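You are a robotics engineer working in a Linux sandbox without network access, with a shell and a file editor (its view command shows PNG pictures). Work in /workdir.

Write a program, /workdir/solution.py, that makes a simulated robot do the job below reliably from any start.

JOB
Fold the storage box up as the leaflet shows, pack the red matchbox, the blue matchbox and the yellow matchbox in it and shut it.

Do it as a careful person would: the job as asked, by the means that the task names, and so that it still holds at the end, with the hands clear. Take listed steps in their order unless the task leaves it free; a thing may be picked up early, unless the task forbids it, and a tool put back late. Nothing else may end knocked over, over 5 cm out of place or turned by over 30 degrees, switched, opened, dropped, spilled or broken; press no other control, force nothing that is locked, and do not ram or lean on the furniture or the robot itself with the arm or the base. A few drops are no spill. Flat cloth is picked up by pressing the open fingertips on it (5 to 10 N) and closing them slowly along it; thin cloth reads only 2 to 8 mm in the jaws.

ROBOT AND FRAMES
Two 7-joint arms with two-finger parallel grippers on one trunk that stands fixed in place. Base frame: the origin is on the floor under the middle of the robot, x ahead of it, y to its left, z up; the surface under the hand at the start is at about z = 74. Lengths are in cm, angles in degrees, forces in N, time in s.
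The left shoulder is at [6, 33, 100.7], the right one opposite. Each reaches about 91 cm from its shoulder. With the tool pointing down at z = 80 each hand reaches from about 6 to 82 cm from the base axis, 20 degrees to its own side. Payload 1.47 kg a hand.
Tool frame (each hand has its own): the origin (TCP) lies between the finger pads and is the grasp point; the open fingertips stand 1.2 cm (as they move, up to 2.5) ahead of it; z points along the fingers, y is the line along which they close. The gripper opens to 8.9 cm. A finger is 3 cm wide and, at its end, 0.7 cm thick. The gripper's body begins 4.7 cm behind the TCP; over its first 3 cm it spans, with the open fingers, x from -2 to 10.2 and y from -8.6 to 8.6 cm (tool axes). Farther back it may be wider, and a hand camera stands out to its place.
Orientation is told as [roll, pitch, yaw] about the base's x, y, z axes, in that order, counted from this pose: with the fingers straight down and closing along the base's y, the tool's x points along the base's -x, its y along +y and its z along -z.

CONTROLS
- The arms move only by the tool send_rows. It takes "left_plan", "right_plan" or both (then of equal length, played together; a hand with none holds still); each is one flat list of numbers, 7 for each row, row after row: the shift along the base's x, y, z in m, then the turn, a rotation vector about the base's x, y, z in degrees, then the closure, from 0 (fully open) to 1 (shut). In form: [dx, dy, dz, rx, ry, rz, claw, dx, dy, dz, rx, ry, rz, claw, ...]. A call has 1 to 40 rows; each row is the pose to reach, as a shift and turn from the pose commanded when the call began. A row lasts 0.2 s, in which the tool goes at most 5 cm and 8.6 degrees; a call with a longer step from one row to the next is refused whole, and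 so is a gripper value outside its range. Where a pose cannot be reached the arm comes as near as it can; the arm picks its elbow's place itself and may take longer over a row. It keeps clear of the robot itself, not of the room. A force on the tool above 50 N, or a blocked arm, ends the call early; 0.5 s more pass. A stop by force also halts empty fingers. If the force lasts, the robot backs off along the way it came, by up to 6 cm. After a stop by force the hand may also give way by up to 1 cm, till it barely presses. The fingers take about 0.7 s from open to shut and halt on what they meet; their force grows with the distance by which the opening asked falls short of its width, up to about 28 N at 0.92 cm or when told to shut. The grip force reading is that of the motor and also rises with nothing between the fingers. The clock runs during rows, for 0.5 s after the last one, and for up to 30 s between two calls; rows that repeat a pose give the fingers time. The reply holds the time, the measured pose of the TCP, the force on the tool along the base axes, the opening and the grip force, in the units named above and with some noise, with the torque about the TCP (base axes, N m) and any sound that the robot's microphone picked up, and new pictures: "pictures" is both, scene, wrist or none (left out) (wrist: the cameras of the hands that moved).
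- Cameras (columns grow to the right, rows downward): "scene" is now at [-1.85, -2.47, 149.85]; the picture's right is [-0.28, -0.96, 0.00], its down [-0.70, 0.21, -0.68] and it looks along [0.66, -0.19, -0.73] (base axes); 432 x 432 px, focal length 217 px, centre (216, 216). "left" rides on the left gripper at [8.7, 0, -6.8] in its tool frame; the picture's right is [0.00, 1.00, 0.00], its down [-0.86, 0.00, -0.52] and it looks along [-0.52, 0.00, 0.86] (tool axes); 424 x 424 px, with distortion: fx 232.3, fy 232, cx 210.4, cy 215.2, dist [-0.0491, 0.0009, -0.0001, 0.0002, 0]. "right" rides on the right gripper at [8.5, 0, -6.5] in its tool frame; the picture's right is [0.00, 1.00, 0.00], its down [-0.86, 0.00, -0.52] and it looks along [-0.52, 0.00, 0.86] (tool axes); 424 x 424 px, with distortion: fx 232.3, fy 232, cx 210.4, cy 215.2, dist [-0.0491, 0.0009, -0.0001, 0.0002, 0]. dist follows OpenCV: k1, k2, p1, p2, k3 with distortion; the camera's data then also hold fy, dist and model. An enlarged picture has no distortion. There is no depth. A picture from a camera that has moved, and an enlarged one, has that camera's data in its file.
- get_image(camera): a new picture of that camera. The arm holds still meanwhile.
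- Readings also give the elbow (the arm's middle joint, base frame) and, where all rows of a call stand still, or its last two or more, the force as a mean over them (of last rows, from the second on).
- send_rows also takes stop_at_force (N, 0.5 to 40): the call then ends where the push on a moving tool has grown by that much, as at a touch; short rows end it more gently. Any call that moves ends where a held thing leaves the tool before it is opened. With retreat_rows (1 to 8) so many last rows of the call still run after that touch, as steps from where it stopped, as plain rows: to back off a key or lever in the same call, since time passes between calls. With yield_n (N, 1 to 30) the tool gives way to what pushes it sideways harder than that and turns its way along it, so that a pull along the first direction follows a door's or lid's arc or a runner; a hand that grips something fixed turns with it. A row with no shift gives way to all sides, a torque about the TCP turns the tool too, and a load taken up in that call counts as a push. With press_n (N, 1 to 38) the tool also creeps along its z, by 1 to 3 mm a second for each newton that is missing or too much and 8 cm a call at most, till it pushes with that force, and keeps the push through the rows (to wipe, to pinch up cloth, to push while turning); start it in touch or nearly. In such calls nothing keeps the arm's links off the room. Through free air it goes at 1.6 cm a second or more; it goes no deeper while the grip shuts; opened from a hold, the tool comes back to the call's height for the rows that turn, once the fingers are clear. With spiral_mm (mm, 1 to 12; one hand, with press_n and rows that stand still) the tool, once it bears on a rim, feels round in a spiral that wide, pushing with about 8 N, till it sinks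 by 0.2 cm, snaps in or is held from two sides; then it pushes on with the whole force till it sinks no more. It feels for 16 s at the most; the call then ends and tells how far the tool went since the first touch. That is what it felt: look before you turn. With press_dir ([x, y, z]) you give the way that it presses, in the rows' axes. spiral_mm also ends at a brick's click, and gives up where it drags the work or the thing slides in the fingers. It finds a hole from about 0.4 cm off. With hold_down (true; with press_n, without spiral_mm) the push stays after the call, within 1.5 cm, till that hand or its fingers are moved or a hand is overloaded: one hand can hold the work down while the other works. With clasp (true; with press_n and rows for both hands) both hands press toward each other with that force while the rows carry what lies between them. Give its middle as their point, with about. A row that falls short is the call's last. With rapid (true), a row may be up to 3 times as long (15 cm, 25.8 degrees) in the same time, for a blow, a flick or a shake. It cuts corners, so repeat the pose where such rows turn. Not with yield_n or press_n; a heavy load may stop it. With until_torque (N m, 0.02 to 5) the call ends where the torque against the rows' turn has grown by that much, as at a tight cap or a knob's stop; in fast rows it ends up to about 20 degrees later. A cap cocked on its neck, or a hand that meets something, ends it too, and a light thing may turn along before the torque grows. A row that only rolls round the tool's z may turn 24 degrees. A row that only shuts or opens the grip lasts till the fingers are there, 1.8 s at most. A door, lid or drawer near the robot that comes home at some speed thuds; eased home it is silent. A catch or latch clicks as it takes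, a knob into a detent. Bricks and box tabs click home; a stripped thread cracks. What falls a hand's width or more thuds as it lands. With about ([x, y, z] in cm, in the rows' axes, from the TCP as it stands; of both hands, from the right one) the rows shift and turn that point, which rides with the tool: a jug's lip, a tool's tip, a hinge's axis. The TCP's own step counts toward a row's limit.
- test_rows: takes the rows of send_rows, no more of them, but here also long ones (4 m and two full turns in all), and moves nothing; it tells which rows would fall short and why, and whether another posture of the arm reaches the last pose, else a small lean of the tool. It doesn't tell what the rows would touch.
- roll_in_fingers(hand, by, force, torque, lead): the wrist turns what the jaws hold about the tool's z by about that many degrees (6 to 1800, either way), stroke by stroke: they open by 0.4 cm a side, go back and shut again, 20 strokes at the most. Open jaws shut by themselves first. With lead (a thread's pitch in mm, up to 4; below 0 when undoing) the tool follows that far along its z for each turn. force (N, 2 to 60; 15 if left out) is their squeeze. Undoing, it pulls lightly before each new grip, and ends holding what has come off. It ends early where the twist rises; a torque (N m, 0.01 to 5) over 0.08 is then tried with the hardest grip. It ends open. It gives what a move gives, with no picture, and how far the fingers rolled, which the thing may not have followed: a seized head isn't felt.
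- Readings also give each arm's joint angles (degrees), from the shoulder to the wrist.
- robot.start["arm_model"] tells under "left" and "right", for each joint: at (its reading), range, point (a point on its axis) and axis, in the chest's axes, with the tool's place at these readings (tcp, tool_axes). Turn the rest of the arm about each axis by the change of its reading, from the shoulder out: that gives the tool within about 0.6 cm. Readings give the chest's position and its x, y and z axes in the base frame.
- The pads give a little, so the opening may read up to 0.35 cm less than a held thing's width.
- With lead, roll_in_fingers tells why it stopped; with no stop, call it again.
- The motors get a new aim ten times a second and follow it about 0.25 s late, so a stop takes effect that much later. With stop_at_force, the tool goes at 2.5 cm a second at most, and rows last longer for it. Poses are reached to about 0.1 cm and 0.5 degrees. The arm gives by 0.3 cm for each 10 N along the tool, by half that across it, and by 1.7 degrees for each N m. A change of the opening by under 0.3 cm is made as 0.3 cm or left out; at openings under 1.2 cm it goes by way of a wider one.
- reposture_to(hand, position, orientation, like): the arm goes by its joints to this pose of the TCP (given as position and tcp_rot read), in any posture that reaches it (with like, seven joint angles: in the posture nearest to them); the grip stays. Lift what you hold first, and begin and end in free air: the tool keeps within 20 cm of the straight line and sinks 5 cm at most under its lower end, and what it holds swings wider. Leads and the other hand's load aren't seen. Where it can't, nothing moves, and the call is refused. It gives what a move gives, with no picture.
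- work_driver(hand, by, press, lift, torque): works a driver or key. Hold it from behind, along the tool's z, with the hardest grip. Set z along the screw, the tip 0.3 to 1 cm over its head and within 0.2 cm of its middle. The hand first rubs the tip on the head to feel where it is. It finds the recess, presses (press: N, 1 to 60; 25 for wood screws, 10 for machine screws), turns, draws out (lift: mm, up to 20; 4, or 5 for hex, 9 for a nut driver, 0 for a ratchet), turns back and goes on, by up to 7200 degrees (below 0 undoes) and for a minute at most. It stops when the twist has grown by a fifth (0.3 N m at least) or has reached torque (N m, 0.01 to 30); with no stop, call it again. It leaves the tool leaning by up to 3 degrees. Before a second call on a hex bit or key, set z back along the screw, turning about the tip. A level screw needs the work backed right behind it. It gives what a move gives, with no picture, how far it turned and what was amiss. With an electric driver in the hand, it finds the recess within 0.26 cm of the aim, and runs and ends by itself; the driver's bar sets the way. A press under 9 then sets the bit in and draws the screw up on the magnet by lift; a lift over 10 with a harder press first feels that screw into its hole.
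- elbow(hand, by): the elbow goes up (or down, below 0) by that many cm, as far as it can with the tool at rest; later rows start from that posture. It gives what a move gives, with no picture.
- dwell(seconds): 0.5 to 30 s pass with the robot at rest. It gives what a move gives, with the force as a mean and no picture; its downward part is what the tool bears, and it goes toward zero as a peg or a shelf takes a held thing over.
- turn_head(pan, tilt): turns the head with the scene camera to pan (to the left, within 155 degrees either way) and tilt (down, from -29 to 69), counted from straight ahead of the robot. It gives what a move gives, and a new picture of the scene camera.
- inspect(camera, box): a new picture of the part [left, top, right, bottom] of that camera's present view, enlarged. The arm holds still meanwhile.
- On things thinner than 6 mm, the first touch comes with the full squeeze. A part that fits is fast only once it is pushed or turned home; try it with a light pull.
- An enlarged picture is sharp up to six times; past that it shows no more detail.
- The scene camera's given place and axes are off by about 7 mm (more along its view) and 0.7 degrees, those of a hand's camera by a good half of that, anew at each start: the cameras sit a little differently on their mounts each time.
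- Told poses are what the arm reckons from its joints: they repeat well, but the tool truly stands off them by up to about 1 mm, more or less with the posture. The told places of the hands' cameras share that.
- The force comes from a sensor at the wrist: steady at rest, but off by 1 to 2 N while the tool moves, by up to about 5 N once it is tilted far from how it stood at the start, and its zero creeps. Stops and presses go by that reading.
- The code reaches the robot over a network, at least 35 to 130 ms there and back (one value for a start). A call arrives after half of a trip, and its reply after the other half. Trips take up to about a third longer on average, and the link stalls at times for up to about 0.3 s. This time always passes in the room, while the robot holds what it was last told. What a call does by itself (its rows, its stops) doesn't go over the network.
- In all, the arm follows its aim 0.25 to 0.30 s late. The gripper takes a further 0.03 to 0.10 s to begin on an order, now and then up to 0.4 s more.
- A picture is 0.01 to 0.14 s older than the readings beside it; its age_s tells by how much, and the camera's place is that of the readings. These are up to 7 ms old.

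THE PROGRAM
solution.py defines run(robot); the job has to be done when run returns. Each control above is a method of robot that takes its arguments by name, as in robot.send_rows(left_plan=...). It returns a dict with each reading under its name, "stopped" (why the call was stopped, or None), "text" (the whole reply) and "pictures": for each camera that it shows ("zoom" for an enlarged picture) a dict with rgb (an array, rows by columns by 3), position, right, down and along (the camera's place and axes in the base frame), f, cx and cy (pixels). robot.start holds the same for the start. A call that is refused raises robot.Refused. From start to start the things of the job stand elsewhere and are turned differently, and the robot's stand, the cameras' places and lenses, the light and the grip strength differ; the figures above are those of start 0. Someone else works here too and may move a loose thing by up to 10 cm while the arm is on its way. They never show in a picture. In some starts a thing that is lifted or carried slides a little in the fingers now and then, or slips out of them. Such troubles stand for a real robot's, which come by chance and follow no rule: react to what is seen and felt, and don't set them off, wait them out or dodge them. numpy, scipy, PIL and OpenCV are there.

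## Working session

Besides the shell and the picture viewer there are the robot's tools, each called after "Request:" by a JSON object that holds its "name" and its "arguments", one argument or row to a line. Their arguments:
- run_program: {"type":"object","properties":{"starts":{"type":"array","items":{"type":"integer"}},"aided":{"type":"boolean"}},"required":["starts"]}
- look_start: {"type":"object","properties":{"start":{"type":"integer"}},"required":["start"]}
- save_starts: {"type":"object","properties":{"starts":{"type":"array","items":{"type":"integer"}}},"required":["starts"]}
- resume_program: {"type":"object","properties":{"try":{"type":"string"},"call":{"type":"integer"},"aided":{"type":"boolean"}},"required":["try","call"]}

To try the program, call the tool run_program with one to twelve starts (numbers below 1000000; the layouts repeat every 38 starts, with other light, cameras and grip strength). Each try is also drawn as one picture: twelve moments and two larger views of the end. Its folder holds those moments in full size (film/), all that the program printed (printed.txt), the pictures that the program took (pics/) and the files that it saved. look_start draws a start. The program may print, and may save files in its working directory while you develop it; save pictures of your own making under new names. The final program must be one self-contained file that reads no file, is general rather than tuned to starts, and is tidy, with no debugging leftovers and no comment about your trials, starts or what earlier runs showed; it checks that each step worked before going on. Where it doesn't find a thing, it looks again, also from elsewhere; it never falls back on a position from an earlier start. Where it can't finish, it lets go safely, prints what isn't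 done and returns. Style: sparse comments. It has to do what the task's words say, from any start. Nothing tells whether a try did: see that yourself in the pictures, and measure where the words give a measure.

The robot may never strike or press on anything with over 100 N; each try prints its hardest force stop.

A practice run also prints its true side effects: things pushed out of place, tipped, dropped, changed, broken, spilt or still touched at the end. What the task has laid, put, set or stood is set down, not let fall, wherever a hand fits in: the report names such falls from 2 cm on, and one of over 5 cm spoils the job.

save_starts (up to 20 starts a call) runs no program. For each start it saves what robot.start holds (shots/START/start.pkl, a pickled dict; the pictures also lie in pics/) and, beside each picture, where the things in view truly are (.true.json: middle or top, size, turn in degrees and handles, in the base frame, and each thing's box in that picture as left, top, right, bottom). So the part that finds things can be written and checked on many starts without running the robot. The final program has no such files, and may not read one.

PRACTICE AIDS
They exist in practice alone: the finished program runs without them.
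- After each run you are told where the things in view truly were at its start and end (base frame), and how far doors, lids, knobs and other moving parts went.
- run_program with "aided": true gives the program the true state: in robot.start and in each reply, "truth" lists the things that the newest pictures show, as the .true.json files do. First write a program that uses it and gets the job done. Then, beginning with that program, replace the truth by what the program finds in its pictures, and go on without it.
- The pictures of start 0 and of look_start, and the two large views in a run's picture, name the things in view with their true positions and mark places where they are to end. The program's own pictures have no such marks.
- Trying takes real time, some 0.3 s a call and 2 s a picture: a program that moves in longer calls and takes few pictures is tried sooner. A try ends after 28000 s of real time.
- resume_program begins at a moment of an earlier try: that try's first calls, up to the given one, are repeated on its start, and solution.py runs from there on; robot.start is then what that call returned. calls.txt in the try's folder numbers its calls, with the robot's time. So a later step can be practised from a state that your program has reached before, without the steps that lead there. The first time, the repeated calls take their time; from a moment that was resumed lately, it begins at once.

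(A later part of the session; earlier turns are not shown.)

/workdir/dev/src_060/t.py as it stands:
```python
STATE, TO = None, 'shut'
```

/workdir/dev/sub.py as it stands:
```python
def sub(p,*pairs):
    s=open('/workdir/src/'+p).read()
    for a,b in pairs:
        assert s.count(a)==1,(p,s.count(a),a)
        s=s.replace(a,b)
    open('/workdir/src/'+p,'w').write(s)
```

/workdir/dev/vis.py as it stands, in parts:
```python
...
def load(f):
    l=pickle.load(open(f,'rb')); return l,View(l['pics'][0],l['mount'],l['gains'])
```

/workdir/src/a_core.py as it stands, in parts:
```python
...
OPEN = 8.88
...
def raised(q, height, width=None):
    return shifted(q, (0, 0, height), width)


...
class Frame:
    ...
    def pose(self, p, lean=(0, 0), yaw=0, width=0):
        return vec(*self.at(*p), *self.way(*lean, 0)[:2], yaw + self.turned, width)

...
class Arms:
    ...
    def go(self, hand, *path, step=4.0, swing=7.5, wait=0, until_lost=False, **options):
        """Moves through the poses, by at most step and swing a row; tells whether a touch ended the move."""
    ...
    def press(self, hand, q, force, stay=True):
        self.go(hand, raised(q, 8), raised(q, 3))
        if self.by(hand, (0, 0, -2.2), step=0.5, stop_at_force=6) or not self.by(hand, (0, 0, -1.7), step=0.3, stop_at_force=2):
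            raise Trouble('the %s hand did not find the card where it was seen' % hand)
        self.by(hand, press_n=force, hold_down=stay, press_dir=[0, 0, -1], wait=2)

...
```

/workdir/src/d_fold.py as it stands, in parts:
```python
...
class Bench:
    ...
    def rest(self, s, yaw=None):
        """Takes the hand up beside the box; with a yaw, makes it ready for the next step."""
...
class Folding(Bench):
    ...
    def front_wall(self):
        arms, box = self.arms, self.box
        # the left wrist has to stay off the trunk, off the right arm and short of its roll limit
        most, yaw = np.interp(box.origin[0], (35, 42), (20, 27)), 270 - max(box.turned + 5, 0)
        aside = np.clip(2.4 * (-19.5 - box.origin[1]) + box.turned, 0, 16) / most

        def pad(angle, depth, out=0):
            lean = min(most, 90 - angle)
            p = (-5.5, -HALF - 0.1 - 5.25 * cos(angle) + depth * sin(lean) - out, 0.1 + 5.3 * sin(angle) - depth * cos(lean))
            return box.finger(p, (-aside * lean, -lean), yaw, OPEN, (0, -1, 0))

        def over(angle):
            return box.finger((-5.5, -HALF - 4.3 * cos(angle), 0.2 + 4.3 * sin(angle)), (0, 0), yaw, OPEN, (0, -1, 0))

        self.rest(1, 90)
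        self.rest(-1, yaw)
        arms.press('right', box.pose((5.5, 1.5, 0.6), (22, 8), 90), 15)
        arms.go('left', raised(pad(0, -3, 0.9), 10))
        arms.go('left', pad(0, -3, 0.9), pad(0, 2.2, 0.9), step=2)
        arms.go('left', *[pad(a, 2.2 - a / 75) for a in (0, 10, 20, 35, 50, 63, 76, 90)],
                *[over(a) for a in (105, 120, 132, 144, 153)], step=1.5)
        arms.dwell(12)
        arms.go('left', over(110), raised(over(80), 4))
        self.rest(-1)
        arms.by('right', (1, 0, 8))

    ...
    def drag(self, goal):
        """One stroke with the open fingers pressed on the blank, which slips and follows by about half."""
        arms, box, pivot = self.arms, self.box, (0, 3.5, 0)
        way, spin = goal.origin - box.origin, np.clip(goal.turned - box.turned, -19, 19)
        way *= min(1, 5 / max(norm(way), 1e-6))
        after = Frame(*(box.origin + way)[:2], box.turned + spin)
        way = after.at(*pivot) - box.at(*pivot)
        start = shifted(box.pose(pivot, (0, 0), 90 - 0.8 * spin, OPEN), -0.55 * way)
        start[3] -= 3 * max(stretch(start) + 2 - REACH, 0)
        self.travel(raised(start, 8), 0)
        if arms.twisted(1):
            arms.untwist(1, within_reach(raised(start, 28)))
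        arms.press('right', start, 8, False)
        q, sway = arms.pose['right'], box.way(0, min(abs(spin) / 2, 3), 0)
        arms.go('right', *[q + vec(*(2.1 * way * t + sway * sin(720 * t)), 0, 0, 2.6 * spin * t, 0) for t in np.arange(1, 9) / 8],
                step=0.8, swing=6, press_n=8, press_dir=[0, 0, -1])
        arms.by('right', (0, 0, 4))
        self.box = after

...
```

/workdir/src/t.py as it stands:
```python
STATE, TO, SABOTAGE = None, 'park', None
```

Request:
{"name": "resume_program", "arguments": {
  "try": "084_start150",
  "call": 52,
  "aided": true
}}

```text
start 150: the program ran to its end; ended at 274 s after 151 calls; force stops 0; side effects: none; picture: runs/090_start150/film.png
truly, at the start (base frame, cm): storage box middle [33.0, -30.5, 74.1], turned -104.0 degrees; red matchbox middle [50.5, -14.0, 74.8], turned 74.0 degrees; storage box inside top [33.4, -30.6, 74.2], turned -104.0 degrees; blue matchbox middle [48.4, -52.2, 74.8], turned 154.0 degrees; yellow matchbox middle [57.7, -3.2, 74.8], turned -70.0 degrees; short paste brush middle [44.4, 1.5, 83.6], turned -90.0 degrees; storage box right inner wall middle [28.9, -47.1, 74.1], turned to 0.0 degrees (shut 90.0, open 0.0); storage box right back ear middle [38.1, -42.7, 74.1], turned to 0.0 degrees (shut 90.0, open 0.0); storage box right wall top middle [29.6, -44.3, 74.1], turned to 0.0 degrees (shut 90.0, open 0.0); glue pot middle [43.5, 1.5, 77.3], turned -90.0 degrees; storage box right lid wing middle [46.4, -43.8, 74.1], turned to 0.0 degrees (shut 90.0, open 0.0); storage box right outer wall middle [30.3, -41.5, 74.1], turned to -0.0 degrees (shut 90.0, open 0.0); yellow little drawer middle [36.0, 10.5, 79.2], turned 0.0 degrees; storage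 box left inner wall middle [37.1, -13.9, 74.1], turned to 0.0 degrees (shut 90.0, open 0.0); storage box left wall top middle [36.5, -16.7, 74.1], turned to 0.0 degrees (shut 90.0, open 0.0); red little drawer middle [49.5, 10.0, 79.2], turned -86.0 degrees
truly, at the end (base frame, cm): storage box middle [36.1, -30.6, 74.1], turned -104.0 degrees; red matchbox middle [40.8, -69.7, 74.8], turned 0.0 degrees; storage box inside top [36.4, -30.7, 74.2], turned -104.0 degrees; yellow matchbox middle [57.7, -3.2, 74.8], turned -70.0 degrees; storage box front wall middle [28.3, -28.7, 74.1], turned to 0.2 degrees (shut 90.0, open 0.0); storage box back wall middle [43.9, -32.7, 74.1], turned to -0.0 degrees (shut 90.0, open 0.0); storage box right outer wall middle [33.2, -41.6, 74.1], turned to 0.1 degrees (shut 90.0, open 0.0); storage box right front ear middle [25.8, -39.0, 74.1], turned to 0.3 degrees (shut 90.0, open 0.0); storage box right back ear middle [41.0, -43.0, 74.1], turned to 0.4 degrees (shut 90.0, open 0.0); storage box right wall top middle [32.5, -44.4, 74.1], turned to 0.0 degrees (shut 90.0, open 0.0); storage box left outer wall middle [38.9, -19.7, 74.1], turned to 0.1 degrees (shut 90.0, open 0.0); storage box right inner wall middle [31.8, -47.2, 74.1], turned to 0.0 degrees (shut 90.0, open 0.0); storage box left front ear middle [31.1, -18.3, 74.1], turned to 0.0 degrees (shut 90.0, open 0.0); storage box left back ear middle [46.4, -22.3, 74.1], turned to 0.2 degrees (shut 90.0, open 0.0); storage box left wall top middle [39.6, -16.9, 74.1], turned to 0.1 degrees (shut 90.0, open 0.0); storage box lid middle [51.5, -34.6, 74.1], turned to -0.0 degrees (shut 90.0, open 0.0)
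truly, parts that move: storage box right inner wall turns from 90 (shut) to 0 (open) degrees: 0 at the start, 0 to 0 on the way, 0 at the end; storage box right back ear turns from 90 (shut) to 0 (open) degrees: 0 at the start, 0 to 0.4 on the way, 0.4 at the end; storage box right wall top turns from 90 (shut) to 0 (open) degrees: 0 at the start, 0 to 0 on the way, 0 at the end; storage box right lid wing turns from 90 (shut) to 0 (open) degrees: 0 at the start, 0 to 0.4 on the way, 0.4 at the end; storage box right outer wall turns from 90 (shut) to 0 (open) degrees: -0 at the start, -0 to 0.2 on the way, 0.1 at the end; storage box left inner wall turns from 90 (shut) to 0 (open) degrees: 0 at the start, 0 to 0 on the way, 0 at the end; storage box left wall top turns from 90 (shut) to 0 (open) degrees: 0 at the start, 0 to 0.1 on the way, 0.1 at the end; storage box back wall turns from 90 (shut) to 0 (open) degrees: -0 at the start, -0.1 to -0 on the way, -0 at the end
35 66 [(8, True, False), (14, True, False), (22, True, False), (32, False, False)] [-20.1, -5.3, 22.2, 165.4, 6.0, 19.6, 110.3]
39 66 [(8, True, False), (14, True, False), (22, False, False)] [-20.5, 1.6, 20.7, 157.6, -1.3, 21.1, 115.6]
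43 66 [(8, True, False), (14, True, False), (22, False, False)] [-17.6, 7.7, 17.1, 149.7, -5.7, 23.1, 118.6]
48 66 [(8, True, False), (14, True, False), (22, False, False)] [-13.5, 14.8, 13.2, 139.1, -7.6, 26.6, 120.0]
35 90 [(8, True, False), (14, True, False), (22, True, False), (32, False, False)] [-15.1, -5.3, 16.8, 165.6, 3.9, 19.4, 88.1]
35 15 [(8, True, False), (14, True, False), (22, True, False), (32, False, False)] [-21.9, -6.0, 24.4, 165.6, 7.3, 20.0, 160.8]
35 160 [(8, True, False), (14, True, False), (22, True, False), (32, False, False)] [-7.4, -5.0, 8.4, 165.4, 2.0, 19.7, 19.0]
```

```bash
cd /workdir/dev; cat > ed.py <<'E'
from sub import sub
sub('d_fold.py', ("""        arms, box, pivot = self.arms, self.box, (0, 3.5, 0)
""", """        arms, box = self.arms, self.box
        pivot = 0, np.clip(41 - box.origin[0], 3.5, 9), 0  # near the shoulder an outward stroke digs in
"""))
E
python ed.py; cd ..; grep -n "pivot" src/*.py; sed -i "s/STATE, TO, SABOTAGE = .*/STATE, TO, SABOTAGE = None, 'front', None/" src/t.py; ./mk.sh src/y_aid.py src/t.py; python -c "import solution"
```

```text
src/d_fold.py:365:        pivot = 0, np.clip(41 - box.origin[0], 3.5, 9), 0  # near the shoulder an outward stroke digs in
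src/d_fold.py:369:        way = after.at(*pivot) - box.at(*pivot)
src/d_fold.py:370:        start = shifted(box.pose(pivot, (0, 0), 90 - 0.8 * spin, OPEN), -0.55 * way)
```

Request:
{"name": "run_program", "arguments": {
  "starts": [53,63,67,150,36,52],
  "aided": true
}}

```text
start 53: the program ran to its end; ended at 254 s after 139 calls; force stops 0; side effects: none; picture: runs/091_start53/film.png
truly, at the start (base frame, cm): storage box middle [32.5, -21.2, 74.1], turned -96.0 degrees; red matchbox middle [55.6, -9.5, 74.8], turned -41.0 degrees; storage box inside top [32.9, -21.2, 74.2], turned -96.0 degrees; blue matchbox middle [41.8, -44.5, 74.8], turned 148.0 degrees; yellow matchbox middle [52.9, -0.7, 74.8], turned -157.0 degrees; short paste brush middle [44.4, 1.5, 83.6], turned -90.0 degrees; storage box right lid wing middle [47.5, -32.6, 74.1], turned to 0.0 degrees (shut 90.0, open 0.0); storage box right back ear middle [39.2, -32.6, 74.1], turned to 0.0 degrees (shut 90.0, open 0.0); storage box right inner wall middle [30.7, -38.2, 74.1], turned to 0.0 degrees (shut 90.0, open 0.0); storage box right wall top middle [31.0, -35.3, 74.1], turned to 0.0 degrees (shut 90.0, open 0.0); storage box right outer wall middle [31.3, -32.4, 74.1], turned to -0.0 degrees (shut 90.0, open 0.0); glue pot middle [43.5, 1.5, 77.3], turned -90.0 degrees; red little drawer middle [49.5, 10.0, 79.2], turned -86.0 degrees; yellow little drawer middle [36.0, 10.5, 79.2], turned 0.0 degrees; storage box lid middle [48.4, -22.9, 74.1], turned to -0.0 degrees (shut 90.0, open 0.0); storage box back wall middle [40.5, -22.1, 74.1], turned to -0.0 degrees (shut 90.0, open 0.0)
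truly, at the end (base frame, cm): storage box middle [30.8, -20.4, 74.1], turned -93.0 degrees; red matchbox middle [40.2, -69.6, 74.8], turned 0.0 degrees; storage box inside top [31.2, -20.4, 74.2], turned -93.0 degrees; yellow matchbox middle [32.4, -69.4, 74.8], turned 180.0 degrees; yellow little drawer middle [36.0, 10.5, 79.2], turned 0.0 degrees; storage box left front ear middle [25.7, -9.4, 76.6], turned to 0.0 degrees (shut 90.0, open 0.0); storage box right inner wall middle [29.9, -37.5, 74.1], turned to 0.0 degrees (shut 90.0, open 0.0); storage box right front ear middle [24.6, -30.7, 76.6], turned to 0.0 degrees (shut 90.0, open 0.0); storage box left inner wall middle [31.6, -3.3, 74.1], turned to 0.0 degrees (shut 90.0, open 0.0); short paste brush middle [44.4, 1.5, 83.6], turned -90.0 degrees; storage box right wall top middle [30.0, -34.6, 74.1], turned to 0.0 degrees (shut 90.0, open 0.0); storage box left wall top middle [31.5, -6.2, 74.1], turned to 0.0 degrees (shut 90.0, open 0.0); storage box right outer wall middle [30.2, -31.7, 74.1], turned to 0.2 degrees (shut 90.0, open 0.0); storage box left outer wall middle [31.3, -9.1, 74.1], turned to -0.0 degrees (shut 90.0, open 0.0); glue pot middle [43.5, 1.5, 77.3], turned -90.0 degrees; storage box right back ear middle [38.1, -31.4, 74.2], turned to 1.3 degrees (shut 90.0, open 0.0)
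truly, parts that move: storage box right lid wing turns from 90 (shut) to 0 (open) degrees: 0 at the start, 0 to 1.4 on the way, 1.4 at the end; storage box right back ear turns from 90 (shut) to 0 (open) degrees: 0 at the start, 0 to 1.4 on the way, 1.3 at the end; storage box right inner wall turns from 90 (shut) to 0 (open) degrees: 0 at the start, 0 to 0 on the way, 0 at the end; storage box right wall top turns from 90 (shut) to 0 (open) degrees: 0 at the start, 0 to 0 on the way, 0 at the end; storage box right outer wall turns from 90 (shut) to 0 (open) degrees: -0 at the start, -0 to 0.3 on the way, 0.2 at the end; storage box lid turns from 90 (shut) to 0 (open) degrees: -0 at the start, -0 to -0 on the way, -0 at the end; storage box back wall turns from 90 (shut) to 0 (open) degrees: -0 at the start, -0 to -0 on the way, 0 at the end; storage box tuck flap turns from 90 (shut) to 0 (open) degrees: -0 at the start, -0 to 0.6 on the way, 0.6 at the end
end 139 front t254

start 63: the program ran to its end; ended at 216 s after 118 calls; force stops 0; side effects: none; picture: runs/091_start63/film.png
truly, at the start (base frame, cm): storage box middle [38.1, -25.9, 74.1], turned -80.0 degrees; red matchbox middle [60.5, -15.5, 75.0], turned -7.0 degrees; storage box inside top [38.5, -25.8, 74.2], turned -80.0 degrees; blue matchbox middle [49.0, -54.9, 74.8], turned 30.0 degrees; yellow matchbox middle [61.0, -7.9, 74.8], turned -136.0 degrees; short paste brush middle [49.4, -3.5, 83.6], turned -90.0 degrees; glue pot middle [48.5, -3.5, 77.3], turned -90.0 degrees; yellow little drawer middle [41.0, 5.5, 79.2], turned 0.0 degrees; storage box left back ear middle [43.9, -13.9, 74.1], turned to 0.0 degrees (shut 90.0, open 0.0); red little drawer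 middle [54.5, 5.0, 79.2], turned -86.0 degrees; storage box left lid wing middle [52.2, -13.3, 74.1], turned to 0.0 degrees (shut 90.0, open 0.0); storage box left wall top middle [35.5, -11.9, 74.1], turned to -0.0 degrees (shut 90.0, open 0.0); storage box left inner wall middle [35.0, -9.0, 74.1], turned to -0.0 degrees (shut 90.0, open 0.0); storage box left outer wall middle [36.1, -14.8, 74.1], turned to 0.0 degrees (shut 90.0, open 0.0); storage box back wall middle [46.0, -24.4, 74.1], turned to -0.0 degrees (shut 90.0, open 0.0); storage box lid middle [53.8, -23.0, 74.1], turned to -0.0 degrees (shut 90.0, open 0.0)
truly, at the end (base frame, cm): storage box middle [35.2, -22.5, 74.1], turned -94.0 degrees; red matchbox middle [40.5, -69.5, 74.8], turned 0.0 degrees; storage box inside top [35.6, -22.6, 74.2], turned -94.0 degrees; yellow matchbox middle [32.8, -69.7, 74.8], turned -180.0 degrees; yellow little drawer middle [41.0, 5.5, 79.2], turned 0.0 degrees; storage box left front ear middle [30.3, -11.5, 76.6], turned to -0.4 degrees (shut 90.0, open 0.0); storage box right inner wall middle [34.2, -39.6, 74.1], turned to 0.0 degrees (shut 90.0, open 0.0); storage box right front ear middle [28.9, -32.8, 76.6], turned to -0.4 degrees (shut 90.0, open 0.0); storage box left inner wall middle [36.3, -5.5, 74.1], turned to 0.0 degrees (shut 90.0, open 0.0); storage box right wall top middle [34.4, -36.7, 74.1], turned to 0.0 degrees (shut 90.0, open 0.0); storage box left wall top middle [36.1, -8.3, 74.1], turned to 0.0 degrees (shut 90.0, open 0.0); short paste brush middle [49.4, -3.5, 83.6], turned -90.0 degrees; storage box right outer wall middle [34.5, -33.8, 74.1], turned to 0.1 degrees (shut 90.0, open 0.0); storage box left outer wall middle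 [36.0, -11.3, 74.1], turned to 0.0 degrees (shut 90.0, open 0.0); glue pot middle [48.5, -3.5, 77.3], turned -90.0 degrees; storage box right back ear middle [42.4, -33.7, 74.2], turned to 1.3 degrees (shut 90.0, open 0.0)
truly, parts that move: storage box left back ear turns from 90 (shut) to 0 (open) degrees: 0 at the start, 0 to 0.6 on the way, 0.6 at the end; storage box left lid wing turns from 90 (shut) to 0 (open) degrees: 0 at the start, 0 to 0.6 on the way, 0.6 at the end; storage box left wall top turns from 90 (shut) to 0 (open) degrees: -0 at the start, -0 to -0 on the way, 0 at the end; storage box left inner wall turns from 90 (shut) to 0 (open) degrees: -0 at the start, -0 to -0 on the way, 0 at the end; storage box left outer wall turns from 90 (shut) to 0 (open) degrees: 0 at the start, 0 to 0.1 on the way, 0 at the end; storage box back wall turns from 90 (shut) to 0 (open) degrees: -0 at the start, -0 to -0 on the way, 0 at the end; storage box lid turns from 90 (shut) to 0 (open) degrees: -0 at the start, -0 to -0 on the way, -0 at the end; storage box right inner wall turns from 90 (shut) to 0 (open) degrees: -0 at the start, -0 to -0 on the way, 0 at the end
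end 118 front t216

start 67: the program ran to its end; ended at 237 s after 122 calls; force stops 0; side effects: none; picture: runs/091_start67/film.png
truly, at the start (base frame, cm): storage box middle [37.5, -25.4, 74.1], turned -125.0 degrees; red matchbox middle [60.7, -14.7, 74.8], turned 107.0 degrees; storage box inside top [37.8, -25.6, 74.2], turned -125.0 degrees; blue matchbox middle [55.5, -51.1, 74.8], turned 14.0 degrees; yellow matchbox middle [59.7, 1.6, 74.8], turned 114.0 degrees; short paste brush middle [49.4, 6.5, 83.6], turned -90.0 degrees; storage box right lid wing middle [45.1, -42.7, 74.1], turned to 0.0 degrees (shut 90.0, open 0.0); storage box right back ear middle [37.8, -38.7, 74.1], turned to 0.0 degrees (shut 90.0, open 0.0); storage box lid middle [50.6, -34.6, 74.1], turned to -0.0 degrees (shut 90.0, open 0.0); storage box tuck flap middle [56.8, -39.0, 74.1], turned to -0.0 degrees (shut 90.0, open 0.0); storage box back wall middle [44.1, -30.0, 74.1], turned to -0.0 degrees (shut 90.0, open 0.0); storage box left front ear middle [37.1, -12.1, 74.1], turned to -0.0 degrees (shut 90.0, open 0.0); glue pot middle [48.5, 6.5, 77.3], turned -90.0 degrees; storage box right wall top middle [29.3, -37.1, 74.1], turned to 0.0 degrees (shut 90.0, open 0.0); storage box right outer wall middle [31.0, -34.7, 74.1], turned to -0.0 degrees (shut 90.0, open 0.0); storage box right inner wall middle [27.6, -39.4, 74.1], turned to 0.0 degrees (shut 90.0, open 0.0)
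truly, at the end (base frame, cm): storage box middle [35.4, -15.1, 74.1], turned -93.0 degrees; red matchbox middle [40.4, -69.6, 74.8], turned -180.0 degrees; storage box inside top [35.8, -15.1, 74.2], turned -93.0 degrees; blue matchbox middle [48.8, -69.7, 74.8], turned 0.0 degrees; yellow matchbox middle [32.5, -69.5, 74.8], turned 180.0 degrees; yellow little drawer middle [41.0, 15.5, 79.2], turned 0.0 degrees; storage box left front ear middle [30.3, -4.1, 76.6], turned to -0.2 degrees (shut 90.0, open 0.0); storage box right inner wall middle [34.5, -32.2, 74.1], turned to 0.0 degrees (shut 90.0, open 0.0); storage box right front ear middle [29.2, -25.4, 76.6], turned to -0.2 degrees (shut 90.0, open 0.0); storage box left inner wall middle [36.2, 2.0, 74.1], turned to 0.0 degrees (shut 90.0, open 0.0); storage box right wall top middle [34.6, -29.3, 74.1], turned to 0.0 degrees (shut 90.0, open 0.0); short paste brush middle [49.4, 6.5, 83.6], turned -90.0 degrees; storage box left wall top middle [36.1, -0.9, 74.1], turned to 0.0 degrees (shut 90.0, open 0.0); storage box right outer wall middle [34.8, -26.4, 74.1], turned to 0.2 degrees (shut 90.0, open 0.0); storage box left outer wall middle [35.9, -3.8, 74.1], turned to 0.0 degrees (shut 90.0, open 0.0); glue pot middle [48.5, 6.5, 77.3], turned -90.0 degrees
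truly, parts that move: storage box right lid wing turns from 90 (shut) to 0 (open) degrees: 0 at the start, 0 to 1.4 on the way, 1.4 at the end; storage box right back ear turns from 90 (shut) to 0 (open) degrees: 0 at the start, 0 to 1.4 on the way, 1.3 at the end; storage box lid turns from 90 (shut) to 0 (open) degrees: -0 at the start, -0 to -0 on the way, -0 at the end; storage box tuck flap turns from 90 (shut) to 0 (open) degrees: -0 at the start, -0 to 0.4 on the way, 0.4 at the end; storage box back wall turns from 90 (shut) to 0 (open) degrees: -0 at the start, -0 to -0 on the way, 0 at the end; storage box left front ear turns from 90 (shut) to 0 (open) degrees: -0 at the start, -9 to -0 on the way, -0.2 at the end; storage box right wall top turns from 90 (shut) to 0 (open) degrees: 0 at the start, 0 to 0 on the way, 0 at the end; storage box right outer wall turns from 90 (shut) to 0 (open) degrees: -0 at the start, -0 to 0.2 on the way, 0.2 at the end
end 122 front t237

start 150: the program ran to its end; ended at 217 s after 111 calls; force stops 0; side effects: none; picture: runs/091_start150/film.png
truly, at the start (base frame, cm): storage box middle [33.0, -30.5, 74.1], turned -104.0 degrees; red matchbox middle [50.5, -14.0, 74.8], turned 74.0 degrees; storage box inside top [33.4, -30.6, 74.2], turned -104.0 degrees; blue matchbox middle [48.4, -52.2, 74.8], turned 154.0 degrees; yellow matchbox middle [57.7, -3.2, 74.8], turned -70.0 degrees; short paste brush middle [44.4, 1.5, 83.6], turned -90.0 degrees; storage box right inner wall middle [28.9, -47.1, 74.1], turned to 0.0 degrees (shut 90.0, open 0.0); storage box right back ear middle [38.1, -42.7, 74.1], turned to 0.0 degrees (shut 90.0, open 0.0); storage box right wall top middle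 [29.6, -44.3, 74.1], turned to 0.0 degrees (shut 90.0, open 0.0); glue pot middle [43.5, 1.5, 77.3], turned -90.0 degrees; storage box right lid wing middle [46.4, -43.8, 74.1], turned to 0.0 degrees (shut 90.0, open 0.0); storage box right outer wall middle [30.3, -41.5, 74.1], turned to -0.0 degrees (shut 90.0, open 0.0); yellow little drawer middle [36.0, 10.5, 79.2], turned 0.0 degrees; storage box left inner wall middle [37.1, -13.9, 74.1], turned to 0.0 degrees (shut 90.0, open 0.0); storage box left wall top middle [36.5, -16.7, 74.1], turned to 0.0 degrees (shut 90.0, open 0.0); red little drawer middle [49.5, 10.0, 79.2], turned -86.0 degrees
truly, at the end (base frame, cm): storage box middle [31.2, -20.1, 74.1], turned -92.0 degrees; red matchbox middle [40.8, -69.7, 74.8], turned 0.0 degrees; storage box inside top [31.6, -20.1, 74.2], turned -92.0 degrees; blue matchbox middle [48.6, -69.3, 74.8], turned -180.0 degrees; yellow matchbox middle [32.1, -69.7, 74.8], turned 0.0 degrees; yellow little drawer middle [36.0, 10.5, 79.2], turned 0.0 degrees; storage box left front ear middle [25.9, -9.3, 76.6], turned to -0.3 degrees (shut 90.0, open 0.0); storage box right inner wall middle [30.6, -37.2, 74.1], turned to 0.0 degrees (shut 90.0, open 0.0); storage box right front ear middle [25.2, -30.6, 76.6], turned to -0.3 degrees (shut 90.0, open 0.0); storage box left inner wall middle [31.7, -3.0, 74.1], turned to 0.0 degrees (shut 90.0, open 0.0); storage box right wall top middle [30.7, -34.4, 74.1], turned to 0.0 degrees (shut 90.0, open 0.0); short paste brush middle [44.4, 1.5, 83.6], turned -90.0 degrees; storage box left wall top middle [31.6, -5.9, 74.1], turned to 0.0 degrees (shut 90.0, open 0.0); storage box right outer wall middle [30.8, -31.4,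 74.1], turned to 0.2 degrees (shut 90.0, open 0.0); storage box left outer wall middle [31.5, -8.8, 74.1], turned to 0.0 degrees (shut 90.0, open 0.0); glue pot middle [43.5, 1.5, 77.3], turned -90.0 degrees
truly, parts that move: storage box right inner wall turns from 90 (shut) to 0 (open) degrees: 0 at the start, 0 to 0 on the way, 0 at the end; storage box right back ear turns from 90 (shut) to 0 (open) degrees: 0 at the start, 0 to 1.4 on the way, 1.3 at the end; storage box right wall top turns from 90 (shut) to 0 (open) degrees: 0 at the start, 0 to 0 on the way, 0 at the end; storage box right lid wing turns from 90 (shut) to 0 (open) degrees: 0 at the start, 0 to 1.4 on the way, 1.4 at the end; storage box right outer wall turns from 90 (shut) to 0 (open) degrees: -0 at the start, -0 to 0.2 on the way, 0.2 at the end; storage box left inner wall turns from 90 (shut) to 0 (open) degrees: 0 at the start, 0 to 0 on the way, 0 at the end; storage box left wall top turns from 90 (shut) to 0 (open) degrees: 0 at the start, 0 to 0 on the way, 0 at the end; storage box right front ear turns from 90 (shut) to 0 (open) degrees: -0 at the start, -8.8 to 0.2 on the way, -0.3 at the end
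end 111 front t217

start 36: the program ran to its end; ended at 228 s after 120 calls; force stops 0; side effects: none; picture: runs/091_start36/film.png
truly, at the start (base frame, cm): storage box middle [33.0, -30.5, 74.1], turned -104.0 degrees; red matchbox middle [50.5, -14.0, 74.8], turned 74.0 degrees; storage box inside top [33.4, -30.6, 74.2], turned -104.0 degrees; blue matchbox middle [48.4, -52.2, 74.8], turned 154.0 degrees; yellow matchbox middle [57.7, -3.2, 74.8], turned -70.0 degrees; short paste brush middle [44.4, 1.5, 83.6], turned -90.0 degrees; red little drawer middle [49.5, 10.0, 79.2], turned -86.0 degrees; storage box right back ear middle [38.1, -42.7, 74.1], turned to 0.0 degrees (shut 90.0, open 0.0); glue pot middle [43.5, 1.5, 77.3], turned -90.0 degrees; storage box right inner wall middle [28.9, -47.1, 74.1], turned to 0.0 degrees (shut 90.0, open 0.0); storage box right wall top middle [29.6, -44.3, 74.1], turned to 0.0 degrees (shut 90.0, open 0.0); storage box right outer wall middle [30.3, -41.5, 74.1], turned to -0.0 degrees (shut 90.0, open 0.0); storage box right lid wing middle [46.4, -43.8, 74.1], turned to 0.0 degrees (shut 90.0, open 0.0); yellow little drawer middle [36.0, 10.5, 79.2], turned 0.0 degrees; storage box right front ear middle [22.8, -39.0, 74.1], turned to -0.0 degrees (shut 90.0, open 0.0); storage box back wall middle [40.9, -32.4, 74.1], turned to -0.0 degrees (shut 90.0, open 0.0)
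truly, at the end (base frame, cm): storage box middle [30.9, -20.3, 74.1], turned -95.0 degrees; red matchbox middle [40.6, -69.7, 74.8], turned 1.0 degrees; storage box inside top [31.3, -20.3, 74.2], turned -95.0 degrees; blue matchbox middle [48.6, -69.3, 74.8], turned 180.0 degrees; yellow matchbox middle [32.2, -69.6, 74.8], turned 0.0 degrees; yellow little drawer middle [36.0, 10.5, 79.2], turned 0.0 degrees; storage box left front ear middle [26.1, -9.1, 76.6], turned to -1.0 degrees (shut 90.0, open 0.0); storage box right inner wall middle [29.4, -37.3, 74.1], turned to 0.0 degrees (shut 90.0, open 0.0); storage box right front ear middle [24.3, -30.4, 76.6], turned to -1.0 degrees (shut 90.0, open 0.0); storage box left inner wall middle [32.3, -3.2, 74.1], turned to 0.0 degrees (shut 90.0, open 0.0); short paste brush middle [44.4, 1.5, 83.6], turned -90.0 degrees; storage box right wall top middle [29.7, -34.4, 74.1], turned to 0.0 degrees (shut 90.0, open 0.0); storage box left wall top middle [32.1, -6.1, 74.1], turned to 0.0 degrees (shut 90.0, open 0.0); storage box right outer wall middle [29.9, -31.5, 74.1], turned to 0.0 degrees (shut 90.0, open 0.0); storage box left outer wall middle [31.9, -9.0, 74.1], turned to 0.0 degrees (shut 90.0, open 0.0); glue pot middle [43.5, 1.5, 77.3], turned -90.0 degrees
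truly, parts that move: storage box right back ear turns from 90 (shut) to 0 (open) degrees: 0 at the start, 0 to 1.4 on the way, 1.3 at the end; storage box right inner wall turns from 90 (shut) to 0 (open) degrees: 0 at the start, 0 to 0 on the way, 0 at the end; storage box right wall top turns from 90 (shut) to 0 (open) degrees: 0 at the start, 0 to 0 on the way, 0 at the end; storage box right outer wall turns from 90 (shut) to 0 (open) degrees: -0 at the start, -0 to 0.1 on the way, 0 at the end; storage box right lid wing turns from 90 (shut) to 0 (open) degrees: 0 at the start, 0 to 1.4 on the way, 1.4 at the end; storage box right front ear turns from 90 (shut) to 0 (open) degrees: -0 at the start, -3.5 to 0.3 on the way, -1 at the end; storage box back wall turns from 90 (shut) to 0 (open) degrees: -0 at the start, -0.1 to -0 on the way, 0 at the end; storage box lid turns from 90 (shut) to 0 (open) degrees: -0 at the start, -0 to -0 on the way, -0 at the end
end 120 front t228

start 52: the program ran to its end; ended at 288 s after 157 calls; force stops 0; side effects: none; picture: runs/091_start52/film.png
truly, at the start (base frame, cm): storage box middle [38.8, -14.5, 74.1], turned -90.0 degrees; red matchbox middle [70.5, 2.7, 74.8], turned -21.0 degrees; storage box inside top [39.2, -14.5, 74.2], turned -90.0 degrees; blue matchbox middle [54.1, -37.8, 74.8], turned -96.0 degrees; yellow matchbox middle [56.5, -4.2, 75.0], turned 159.0 degrees; short paste brush middle [49.4, 6.5, 83.6], turned -90.0 degrees; yellow little drawer middle [41.0, 15.5, 79.2], turned 0.0 degrees; glue pot middle [48.5, 6.5, 77.3], turned -90.0 degrees; storage box right inner wall middle [38.7, -31.6, 74.1], turned to -0.0 degrees (shut 90.0, open 0.0); storage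 box left inner wall middle [38.9, 2.6, 74.1], turned to 0.0 degrees (shut 90.0, open 0.0); red little drawer middle [54.5, 15.0, 79.2], turned -86.0 degrees; storage box right wall top middle [38.7, -28.8, 74.1], turned to -0.0 degrees (shut 90.0, open 0.0); storage box left wall top middle [38.9, -0.3, 74.1], turned to 0.0 degrees (shut 90.0, open 0.0); storage box right outer wall middle [38.7, -25.8, 74.1], turned to -0.0 degrees (shut 90.0, open 0.0); storage box left outer wall middle [38.9, -3.2, 74.1], turned to 0.0 degrees (shut 90.0, open 0.0); storage box right front ear middle [30.8, -25.1, 74.1], turned to -0.0 degrees (shut 90.0, open 0.0)
truly, at the end (base frame, cm): storage box middle [35.4, -14.0, 74.1], turned -94.0 degrees; red matchbox middle [32.6, -69.4, 74.8], turned 0.0 degrees; storage box inside top [35.8, -14.0, 74.2], turned -94.0 degrees; blue matchbox middle [48.7, -69.7, 74.8], turned -180.0 degrees; yellow matchbox middle [40.5, -69.7, 74.8], turned 180.0 degrees; yellow little drawer middle [41.0, 15.5, 79.2], turned 0.0 degrees; storage box left front ear middle [30.5, -3.0, 76.6], turned to -0.8 degrees (shut 90.0, open 0.0); storage box right front ear middle [29.1, -24.3, 76.6], turned to -0.8 degrees (shut 90.0, open 0.0); storage box right inner wall middle [34.3, -31.1, 74.1], turned to 0.0 degrees (shut 90.0, open 0.0); storage box left inner wall middle [36.6, 3.1, 74.1], turned to 0.0 degrees (shut 90.0, open 0.0); storage box right wall top middle [34.5, -28.2, 74.1], turned to 0.0 degrees (shut 90.0, open 0.0); short paste brush middle [49.4, 6.5, 83.6], turned -90.0 degrees; storage box left wall top middle [36.4, 0.2, 74.1], turned to 0.0 degrees (shut 90.0, open 0.0); storage box right outer wall middle [34.7, -25.3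, 74.1], turned to 0.0 degrees (shut 90.0, open 0.0); storage box left outer wall middle [36.2, -2.7, 74.1], turned to 0.0 degrees (shut 90.0, open 0.0); glue pot middle [48.5, 6.5, 77.3], turned -90.0 degrees
truly, parts that move: storage box right inner wall turns from 90 (shut) to 0 (open) degrees: -0 at the start, -0 to -0 on the way, 0 at the end; storage box left inner wall turns from 90 (shut) to 0 (open) degrees: 0 at the start, 0 to 0 on the way, 0 at the end; storage box right wall top turns from 90 (shut) to 0 (open) degrees: -0 at the start, -0 to -0 on the way, 0 at the end; storage box left wall top turns from 90 (shut) to 0 (open) degrees: 0 at the start, 0 to 0 on the way, 0 at the end; storage box right outer wall turns from 90 (shut) to 0 (open) degrees: -0 at the start, -0 to 0.1 on the way, 0 at the end; storage box left outer wall turns from 90 (shut) to 0 (open) degrees: 0 at the start, 0 to 0.1 on the way, 0 at the end; storage box right front ear turns from 90 (shut) to 0 (open) degrees: -0 at the start, -4.8 to -0 on the way, -0.8 at the end; storage box right back ear turns from 90 (shut) to 0 (open) degrees: 0 at the start, 0 to 1.4 on the way, 1.3 at the end
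! 115 front Letting go because the left hand could not reach its pose.
end 157 front t288
```

```bash
cd /workdir; cp dev/final_084.py solution.py; for s in 53 63 67 150 36 52; do echo == $s; grep "^@.* box " runs/091_start$s/trace.txt | grep -v "mat err" | awk '{printf "%s:%s %s %s %s| ", $2,$5,$6,$7,$8}'; echo; done; awk '$1>=104 && $1<=135 || /^!!/' runs/091_start52/trace.txt | cut -c1-330; python - <<E
import pickle,numpy as np
for j in pickle.load(open('runs/091_start52/joints.pkl','rb')):
    if 104<=j[0]<=150 and j[2]=='left': print(j[0],j[2],j[3],j[4],np.round(j[5],1))
E
```

```text
== 53
55:[ 32.3 -21.3] -6| 66:[ 33.1 -27.5] -1| 94:[ 33.1 -27.5] -1| 105:[ 30.7 -20. ]| 114:[ 30.2 -20.5] 0| 138:[ 30.6 -20.5] -3| 
== 63
39:[ 38. -25.9] 11| 50:[ 35.8 -32.6] 0| 77:[ 35.8 -32.7] 0| 87:[ 35.3 -24.9] 1| 96:[ 34.6 -22.7] -0| 117:[ 35. -22.6] -3| 
== 67
39:[ 37.4 -25.3] -35| 50:[ 34.4 -22. ]| 59:[ 34.7 -23.1] -1| 85:[ 34.6 -23.1] -1| 97:[ 34.7 -15.2] 0| 121:[ 35.3 -15.1] -3| 
== 150
42:[ 33. -30.4] -13| 51:[ 33. -27.6] -0| 75:[ 33. -27.6] -0| 86:[ 30.6 -20.2] 2| 110:[ 31.1 -20.1] -2| 
== 36
40:[ 32.9 -30.4] -14| 49:[ 33.2 -27.2] 1| 75:[ 33.2 -27.2] 0| 86:[ 30.7 -20.2] -1| 95:[ 30. -20.4] -1| 119:[ 30.7 -20.3] -5| 
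== 52
38:[ 38.8 -14.5] 0| 49:[ 37.2 -21.2] -1| 86:[ 37.2 -21.2] -1| 98:[ 34.8 -14.2] -0| 129:[ 34.9 -14.1] 0| 132:[ 34.9 -14.1] 0| 156:[ 35.1 -13.9] -3| 
104 front t179 l tip[-22.  -5.  17.] F[-0.1 -0.2  0.1] w0.00  
105 front t181 r tip[5.5 1.5 3.5] F[ 0.4 -0.2  0.3] w0.00  
106 front t182 r tip[5.5 1.5 1.4] F[0.4 0.1 0.2] w0.00  
107 front t184 r tip[5.5 1.5 0.8] F[0.5 0.2 1.5] w0.00  stopped in row 4 (right hand): touch
108 front t185 r tip[5.5 1.5 0.7] F[ 1.4 -5.3 16.3] w0.00  
109 front t187 l tip[-5.2 -8.5 14.4] F[ 0.2  0.  -0.4] w8.89  
110 front t188 l tip[-5.2 -8.5 14.5] F[ 0.1  0.2 -0.5] w8.89   row 1 (row 1: joint 7 at its end (1 is at the shoulder); short by 2.0 cm and 0.0 degrees)
!! 110 front l left hand out of reach, approached as far as the arm can: row 1 (row 1: joint 7 at its end (1 is at the shoulder); short by 2.0 cm and 0.0 degrees)
111 front t188 l tip[-5.2 -8.5 14.5] F[ 0.3 -0.1 -0.3] w8.89   row 1 (row 1: joint 7 at its end (1 is at the shoulder); short by 4.0 cm and 0.0 degrees)
!! 111 front l left hand out of reach, approached as far as the arm can: row 1 (row 1: joint 7 at its end (1 is at the shoulder); short by 4.0 cm and 0.0 degrees)
112 front t189 l tip[-5.2 -8.5 14.4] F[ 0.2  0.1 -0.3] w8.89   row 1 (row 1: joint 7 at its end (1 is at the shoulder); short by 3.0 cm and 0.0 degrees)
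!! 112 front l left hand out of reach, approached as far as the arm can: row 1 (row 1: joint 7 at its end (1 is at the shoulder); short by 3.0 cm and 0.0 degrees)
113 front t190 l tip[-5.2 -8.5 14.4] F[ 0.3  0.1 -0.5] w8.89   row 1 (row 1: joint 7 at its end (1 is at the shoulder); short by 3.0 cm and 0.0 degrees)
!! 113 front l left hand out of reach, approached as far as the arm can: row 1 (row 1: joint 7 at its end (1 is at the shoulder); short by 3.0 cm and 0.0 degrees)
114 front t191 l tip[-5.2 -8.5 14.4] F[ 0.2  0.1 -0.3] w8.89   row 1 (row 1: joint 7 at its end (1 is at the shoulder); short by 3.0 cm and 0.0 degrees)
!! 114 front l left hand out of reach, approached as far as the arm can: row 1 (row 1: joint 7 at its end (1 is at the shoulder); short by 3.0 cm and 0.0 degrees)
115 front t192 l tip[-5.2 -8.5 14.4] F[ 0.1  0.  -0.3] w8.89   row 1 (row 1: joint 7 at its end (1 is at the shoulder); short by 3.0 cm and 0.0 degrees)
!! 115 front l left hand out of reach, approached as far as the arm can: row 1 (row 1: joint 7 at its end (1 is at the shoulder); short by 3.0 cm and 0.0 degrees)
!! Traceback (most recent call last):
116 front t193 r tip[5.4 1.8 0.6] F[-0.1  0.8  8.3] w1.56  
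117 front t197 r tip[8.8 2.7 8.5] F[ 0.4 -0.1  0. ] w1.48  
118 front t199 l tip[-5.2 -8.4 14.4] F[ 0.4  0.1 -0.4] w8.89  
119 front t203 l tip[ -5.2 -11.5  22.9] F[ 0.6  0.4 -0.4] w8.89  
120 front t205 l tip[-22.  -5.  17.] F[-0.4  0.4 -0.4] w0.00  
121 front t206 l tip[-22.  -5.  29.] F[-0.1  0.3 -0.4] w0.00  
122 front t209 reposture left [35.7, -37.7, -0.2, 140.2, 17.6, 66.8, -15.1] 
123 front t211 l tip[-22.1  -5.   16.9] F[-0.   0.4  0. ] w0.00  
124 front t213 r tip[22. -5. 17.] F[-0.   0.1  0. ] w0.00  
125 front t214 r tip[22.  -5.  28.9] F[ 0.3 -0.1  0.5] w0.00  
126 front t216 reposture right [-27.6, -41.9, 0.0, 138.5, 17.4, 92.7, 17.0] 
127 front t217 r tip[22.  -5.  17.1] F[0.3 0.4 0.3] w0.00  
128 front t220 r tip[-7.  -2.1 25.5] F[0.5 0.2 0.1] w8.89  
130 front t224 r tip[22. -5. 17.] F[ 0.2  0.3 -0.1] w0.00  
131 front t226 r tip[-7.  -2.1 25.5] F[ 0.4  0.3 -0.4] w8.89  
133 front t230 r tip[22. -5. 17.] F[0.  0.2 0.2] w0.00  
134 front t231 r tip[22. -5. 17.] F[0.1 0.1 0. ] w0.00  
135 front t232 l tip[-22.   -5.   16.9] F[ 0.   0.6 -0.2] w0.00  
104 left [35.2, -32.6, 2.1, 156.5, 24.2, 46.3, 106.8] [-3.4, 39.38, 128.21] [29.9  7.9 91. ]
109 left [20.4, 1.3, 51.1, 131.1, -28.2, 45.3, 176.2] [8.31, 27.81, 129.9] [26.3 -9.  88.4]
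110 left [20.4, 1.2, 51.1, 131.1, -28.2, 45.2, 176.1] [8.2, 27.8, 129.9] [26.3 -9.  88.5]
111 left [20.4, 1.2, 51.1, 131.1, -28.2, 45.2, 176.1] [8.2, 27.8, 129.9] [26.3 -9.  88.5]
112 left [20.4, 1.2, 51.1, 131.1, -28.2, 45.2, 176.1] [8.2, 27.8, 129.9] [26.3 -9.  88.4]
113 left [20.4, 1.2, 51.1, 131.1, -28.2, 45.2, 176.1] [8.2, 27.8, 129.9] [26.3 -9.  88.4]
114 left [20.4, 1.2, 51.1, 131.1, -28.2, 45.2, 176.1] [8.2, 27.8, 129.9] [26.3 -9.  88.4]
115 left [20.4, 1.2, 51.1, 131.1, -28.2, 45.2, 176.1] [8.2, 27.8, 129.9] [26.3 -9.  88.4]
118 left [20.4, 1.2, 51.1, 131.1, -28.2, 45.2, 176.1] [8.2, 27.8, 129.9] [26.4 -9.  88.4]
119 left [23.9, -11.9, 49.6, 126.1, -11.9, 56.5, 164.6] [1.88, 30.39, 130.1] [23.3 -8.9 96.9]
120 left [34.0, -32.9, 3.6, 156.7, 25.1, 46.3, 106.3] [-3.69, 39.19, 128.09] [29.8  7.9 91. ]
121 left [32.1, -38.4, 2.5, 140.6, 19.5, 67.1, 113.3] [-6.0, 40.3, 126.92] [ 29.8   7.9 103. ]
123 left [37.4, -32.8, 0.2, 156.8, 22.3, 45.8, -21.8] [-3.11, 40.0, 128.22] [29.8  7.9 90.9]
135 left [37.4, -32.6, 0.2, 156.7, 22.3, 45.7, -21.8] [-3.1, 39.89, 128.22] [29.9  7.9 90.9]
136 left [35.0, -38.3, 0.2, 140.7, 17.8, 66.7, -15.4] [-5.51, 41.02, 126.9] [ 29.9   8.  102.9]
138 left [35.4, -32.7, 2.2, 156.5, 23.7, 46.3, 107.4] [-3.4, 39.4, 128.19] [29.8  7.9 91. ]
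143 left [-22.4, -34.3, 89.6, 131.2, 22.9, 43.7, 138.7] [-7.21, 21.88, 124.92] [26.4 -9.1 88.4]
144 left [-51.5, -41.8, 124.8, 132.1, 37.1, 22.4, 132.9] [-4.2, 13.3, 120.59] [28.2 -9.  73.5]
145 left [-82.0, -39.6, 130.6, 112.3, 41.2, 47.8, 110.6] [6.99, 11.29, 121.09] [37.8 -9.  76.3]
147 left [-68.7, -28.8, 121.8, 118.6, 32.2, 49.8, 119.2] [4.21, 16.01, 125.0] [33.3 -9.  82.2]
148 left [-91.0, 50.7, 129.4, 156.4, -31.9, 48.5, 150.0] [9.69, 53.63, 121.81] [29.8  7.8 91.1]
149 left [-88.6, 53.7, 140.9, 140.3, -22.8, 68.4, 151.0] [9.8, 54.09, 121.31] [ 29.9   7.9 103. ]
```

```bash
cd /workdir; python - <<'E'
import pickle,glob,numpy as np
for f in sorted(glob.glob('runs/0[789]*/joints.pkl')):
    J=[j for j in pickle.load(open(f,'rb')) if j[1]=='front' and j[2]=='left']
    for i,j in enumerate(J[:-2]):
        if 86<j[5][2]<89.5 and J[i+1][5][2]<76:
            print(f.split('/')[1], J[i-1][3], j[3], np.round(j[5],1), J[i+1][3][6], J[i+2][3][6])
E
```

```text
070_start23 [36.2, -7.2, -8.7, 134.2, 23.2, 45.8, 102.4] [70.3, 10.1, -12.0, 122.1, -34.9, 38.9, 174.8] [39.5 -9.4 88.8] 165.9 123.9
070_start28 [22.5, -14.1, 8.9, 141.1, 27.4, 45.7, 103.2] [134.7, 21.7, -73.6, 126.7, -5.2, 35.1, 158.5] [ 34.7 -10.1  88.8] 154.6 121.3
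076_start39 [45.7, 5.2, -16.4, 120.4, 26.2, 47.4, 97.6] [71.5, 21.8, -15.8, 107.5, -26.4, 38.1, 161.5] [ 44.2 -15.   88.8] 159.3 126.4
076_start44 [22.4, -15.3, 8.4, 142.1, 27.5, 46.0, 97.9] [-38.2, -34.4, 98.6, 127.2, 16.9, 35.5, 138.3] [ 34.3 -10.1  88.7] 134.7 111.2
076_start48 [27.8, -13.8, 4.2, 141.1, 25.8, 45.0, 99.7] [81.2, 8.6, -16.8, 123.8, -34.0, 41.1, 174.5] [ 34.5 -11.   88.7] 165.9 121.6
076_start50 [40.3, 2.6, -14.6, 123.1, 25.1, 48.4, 95.0] [63.0, 17.3, -8.5, 112.8, -32.0, 39.1, 163.7] [ 44.5 -11.2  88.7] 166.3 125.1
076_start51 [38.0, -6.4, -9.6, 133.5, 23.3, 45.6, 97.9] [50.3, 11.7, 9.8, 119.5, -39.4, 41.4, 172.9] [ 39.3 -10.8  88.8] 168.0 122.8
076_start53 [50.4, -27.3, 2.2, 154.0, 21.2, 39.4, 122.9] [-32.7, -25.4, 106.9, 123.0, 8.3, 41.2, 156.9] [ 22.1 -15.9  88.5] 148.9 124.9
076_start56 [51.3, -5.5, -9.3, 133.5, 21.6, 40.0, 112.0] [90.1, 16.6, -26.0, 118.1, -28.5, 27.4, 175.0] [ 34.6 -18.9  88.9] 163.0 129.3
076_start61 [38.2, -7.7, -11.2, 134.5, 22.9, 46.0, 96.9] [48.1, 10.0, 11.2, 121.6, -40.4, 41.1, 173.2] [39.5 -9.4 88.9] 168.2 122.0
076_start63 [28.4, -20.8, 20.5, 147.0, 31.2, 41.4, 111.9] [91.6, 11.1, -19.2, 121.3, -22.3, 36.8, 175.1] [ 26.3 -17.5  88.4] 164.2 131.2
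076_start66 [28.7, -13.9, 2.8, 141.2, 25.5, 45.0, 99.7] [80.2, 8.3, -16.4, 124.1, -34.1, 40.9, 174.3] [ 34.8 -10.7  88.7] 166.0 121.2
076_start67 [39.9, -28.9, 2.0, 154.3, 23.3, 43.5, 111.2] [29.4, 2.8, 42.2, 128.7, -27.3, 45.1, 175.2] [ 26.3 -10.4  88.9] 166.6 125.5
077_start52 [35.9, -31.4, 3.5, 155.9, 24.9, 45.0, 108.3] [-24.9, -31.6, 92.6, 129.5, 18.8, 43.1, 142.5] [ 26.4 -10.   88.4] 136.0 112.8
082_start32 [19.3, -16.9, 10.5, 143.4, 28.5, 46.6, 96.0] [-36.5, -35.0, 96.9, 128.3, 17.6, 35.8, 137.3] [34.3 -9.4 88.8] 133.8 108.9
082_start36 [49.9, -29.8, 2.5, 155.4, 21.5, 40.5, 122.9] [-25.9, -41.3, 97.0, 121.5, 30.0, 48.7, 142.0] [ 21.5 -15.2  88.4] 145.9 122.3
083_start36 [50.9, -31.5, 2.6, 157.0, 20.7, 40.1, 124.3] [-25.2, -40.9, 96.9, 121.7, 29.3, 48.7, 142.9] [ 21.1 -15.1  88.4] 147.8 122.8
091_start150 [50.2, -31.2, 3.2, 157.0, 21.0, 39.3, 123.6] [-25.6, -42.3, 96.3, 122.1, 32.3, 47.5, 140.0] [ 21.9 -15.4  88.5] 144.9 121.8
091_start36 [49.5, -30.0, 2.7, 155.7, 21.5, 40.5, 122.1] [-25.9, -41.9, 96.6, 121.5, 30.6, 49.2, 141.0] [ 21.6 -15.1  88.4] 146.5 122.2
091_start52 [35.4, -32.7, 2.2, 156.5, 23.7, 46.3, 107.4] [-22.4, -34.3, 89.6, 131.2, 22.9, 43.7, 138.7] [26.4 -9.1 88.4] 132.9 110.6
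091_start53 [50.5, -29.8, 2.6, 155.8, 20.8, 39.6, 123.4] [-25.8, -43.6, 96.3, 121.3, 33.1, 48.8, 139.6] [ 21.7 -15.5  88.4] 146.0 121.8
091_start63 [29.1, -20.8, 19.8, 146.8, 30.6, 41.6, 112.2] [91.5, 11.2, -18.7, 120.9, -22.9, 37.7, 175.3] [ 26.1 -17.5  88.5] 165.4 131.1
091_start67 [37.4, -31.5, 2.0, 156.0, 23.8, 45.1, 109.1] [-24.1, -35.6, 91.5, 129.5, 24.7, 44.2, 138.1] [ 26.2 -10.1  88.4] 131.7 111.5
```

```bash
cd /workdir/dev; cp ../src/d_fold.py d_fold_091.py; cat > ed.py <<'E'
from sub import sub
sub('d_fold.py', ("""        def pad(angle, depth, out=0):
""", """        def pad(angle, depth, out=0, skew=0):
"""), ("""(-aside * lean, -lean), yaw, OPEN, (0, -1, 0))
""", """(-aside * lean, -lean), yaw - skew, OPEN, (0, -1, 0))
"""), ("""        self.rest(-1, yaw)
        arms.press('right', box.pose((5.5, 1.5, 0.6)""", """        self.rest(-1, yaw - 18)
        arms.press('right', box.pose((5.5, 1.5, 0.6)"""), ("""raised(pad(0, -3, 0.9), 10))
        arms.go('left', pad(0, -3, 0.9), pad(0, 2.2, 0.9), step=2)""", """raised(pad(0, -3, 0.9, 18), 10))
        arms.go('left', pad(0, -3, 0.9, 6), pad(0, 2.2, 0.9), step=2)"""))
E
python ed.py; cd ..; diff dev/d_fold_091.py src/d_fold.py; ./mk.sh src/y_aid.py src/t.py; python -c "import solution"
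```

```text
164c164
<         def pad(angle, depth, out=0):
---
>         def pad(angle, depth, out=0, skew=0):
167c167
<             return box.finger(p, (-aside * lean, -lean), yaw, OPEN, (0, -1, 0))
---
>             return box.finger(p, (-aside * lean, -lean), yaw - skew, OPEN, (0, -1, 0))
173c173
<         self.rest(-1, yaw)
---
>         self.rest(-1, yaw - 18)
175,176c175,176
<         arms.go('left', raised(pad(0, -3, 0.9), 10))
<         arms.go('left', pad(0, -3, 0.9), pad(0, 2.2, 0.9), step=2)
---
>         arms.go('left', raised(pad(0, -3, 0.9, 18), 10))
>         arms.go('left', pad(0, -3, 0.9, 6), pad(0, 2.2, 0.9), step=2)
```

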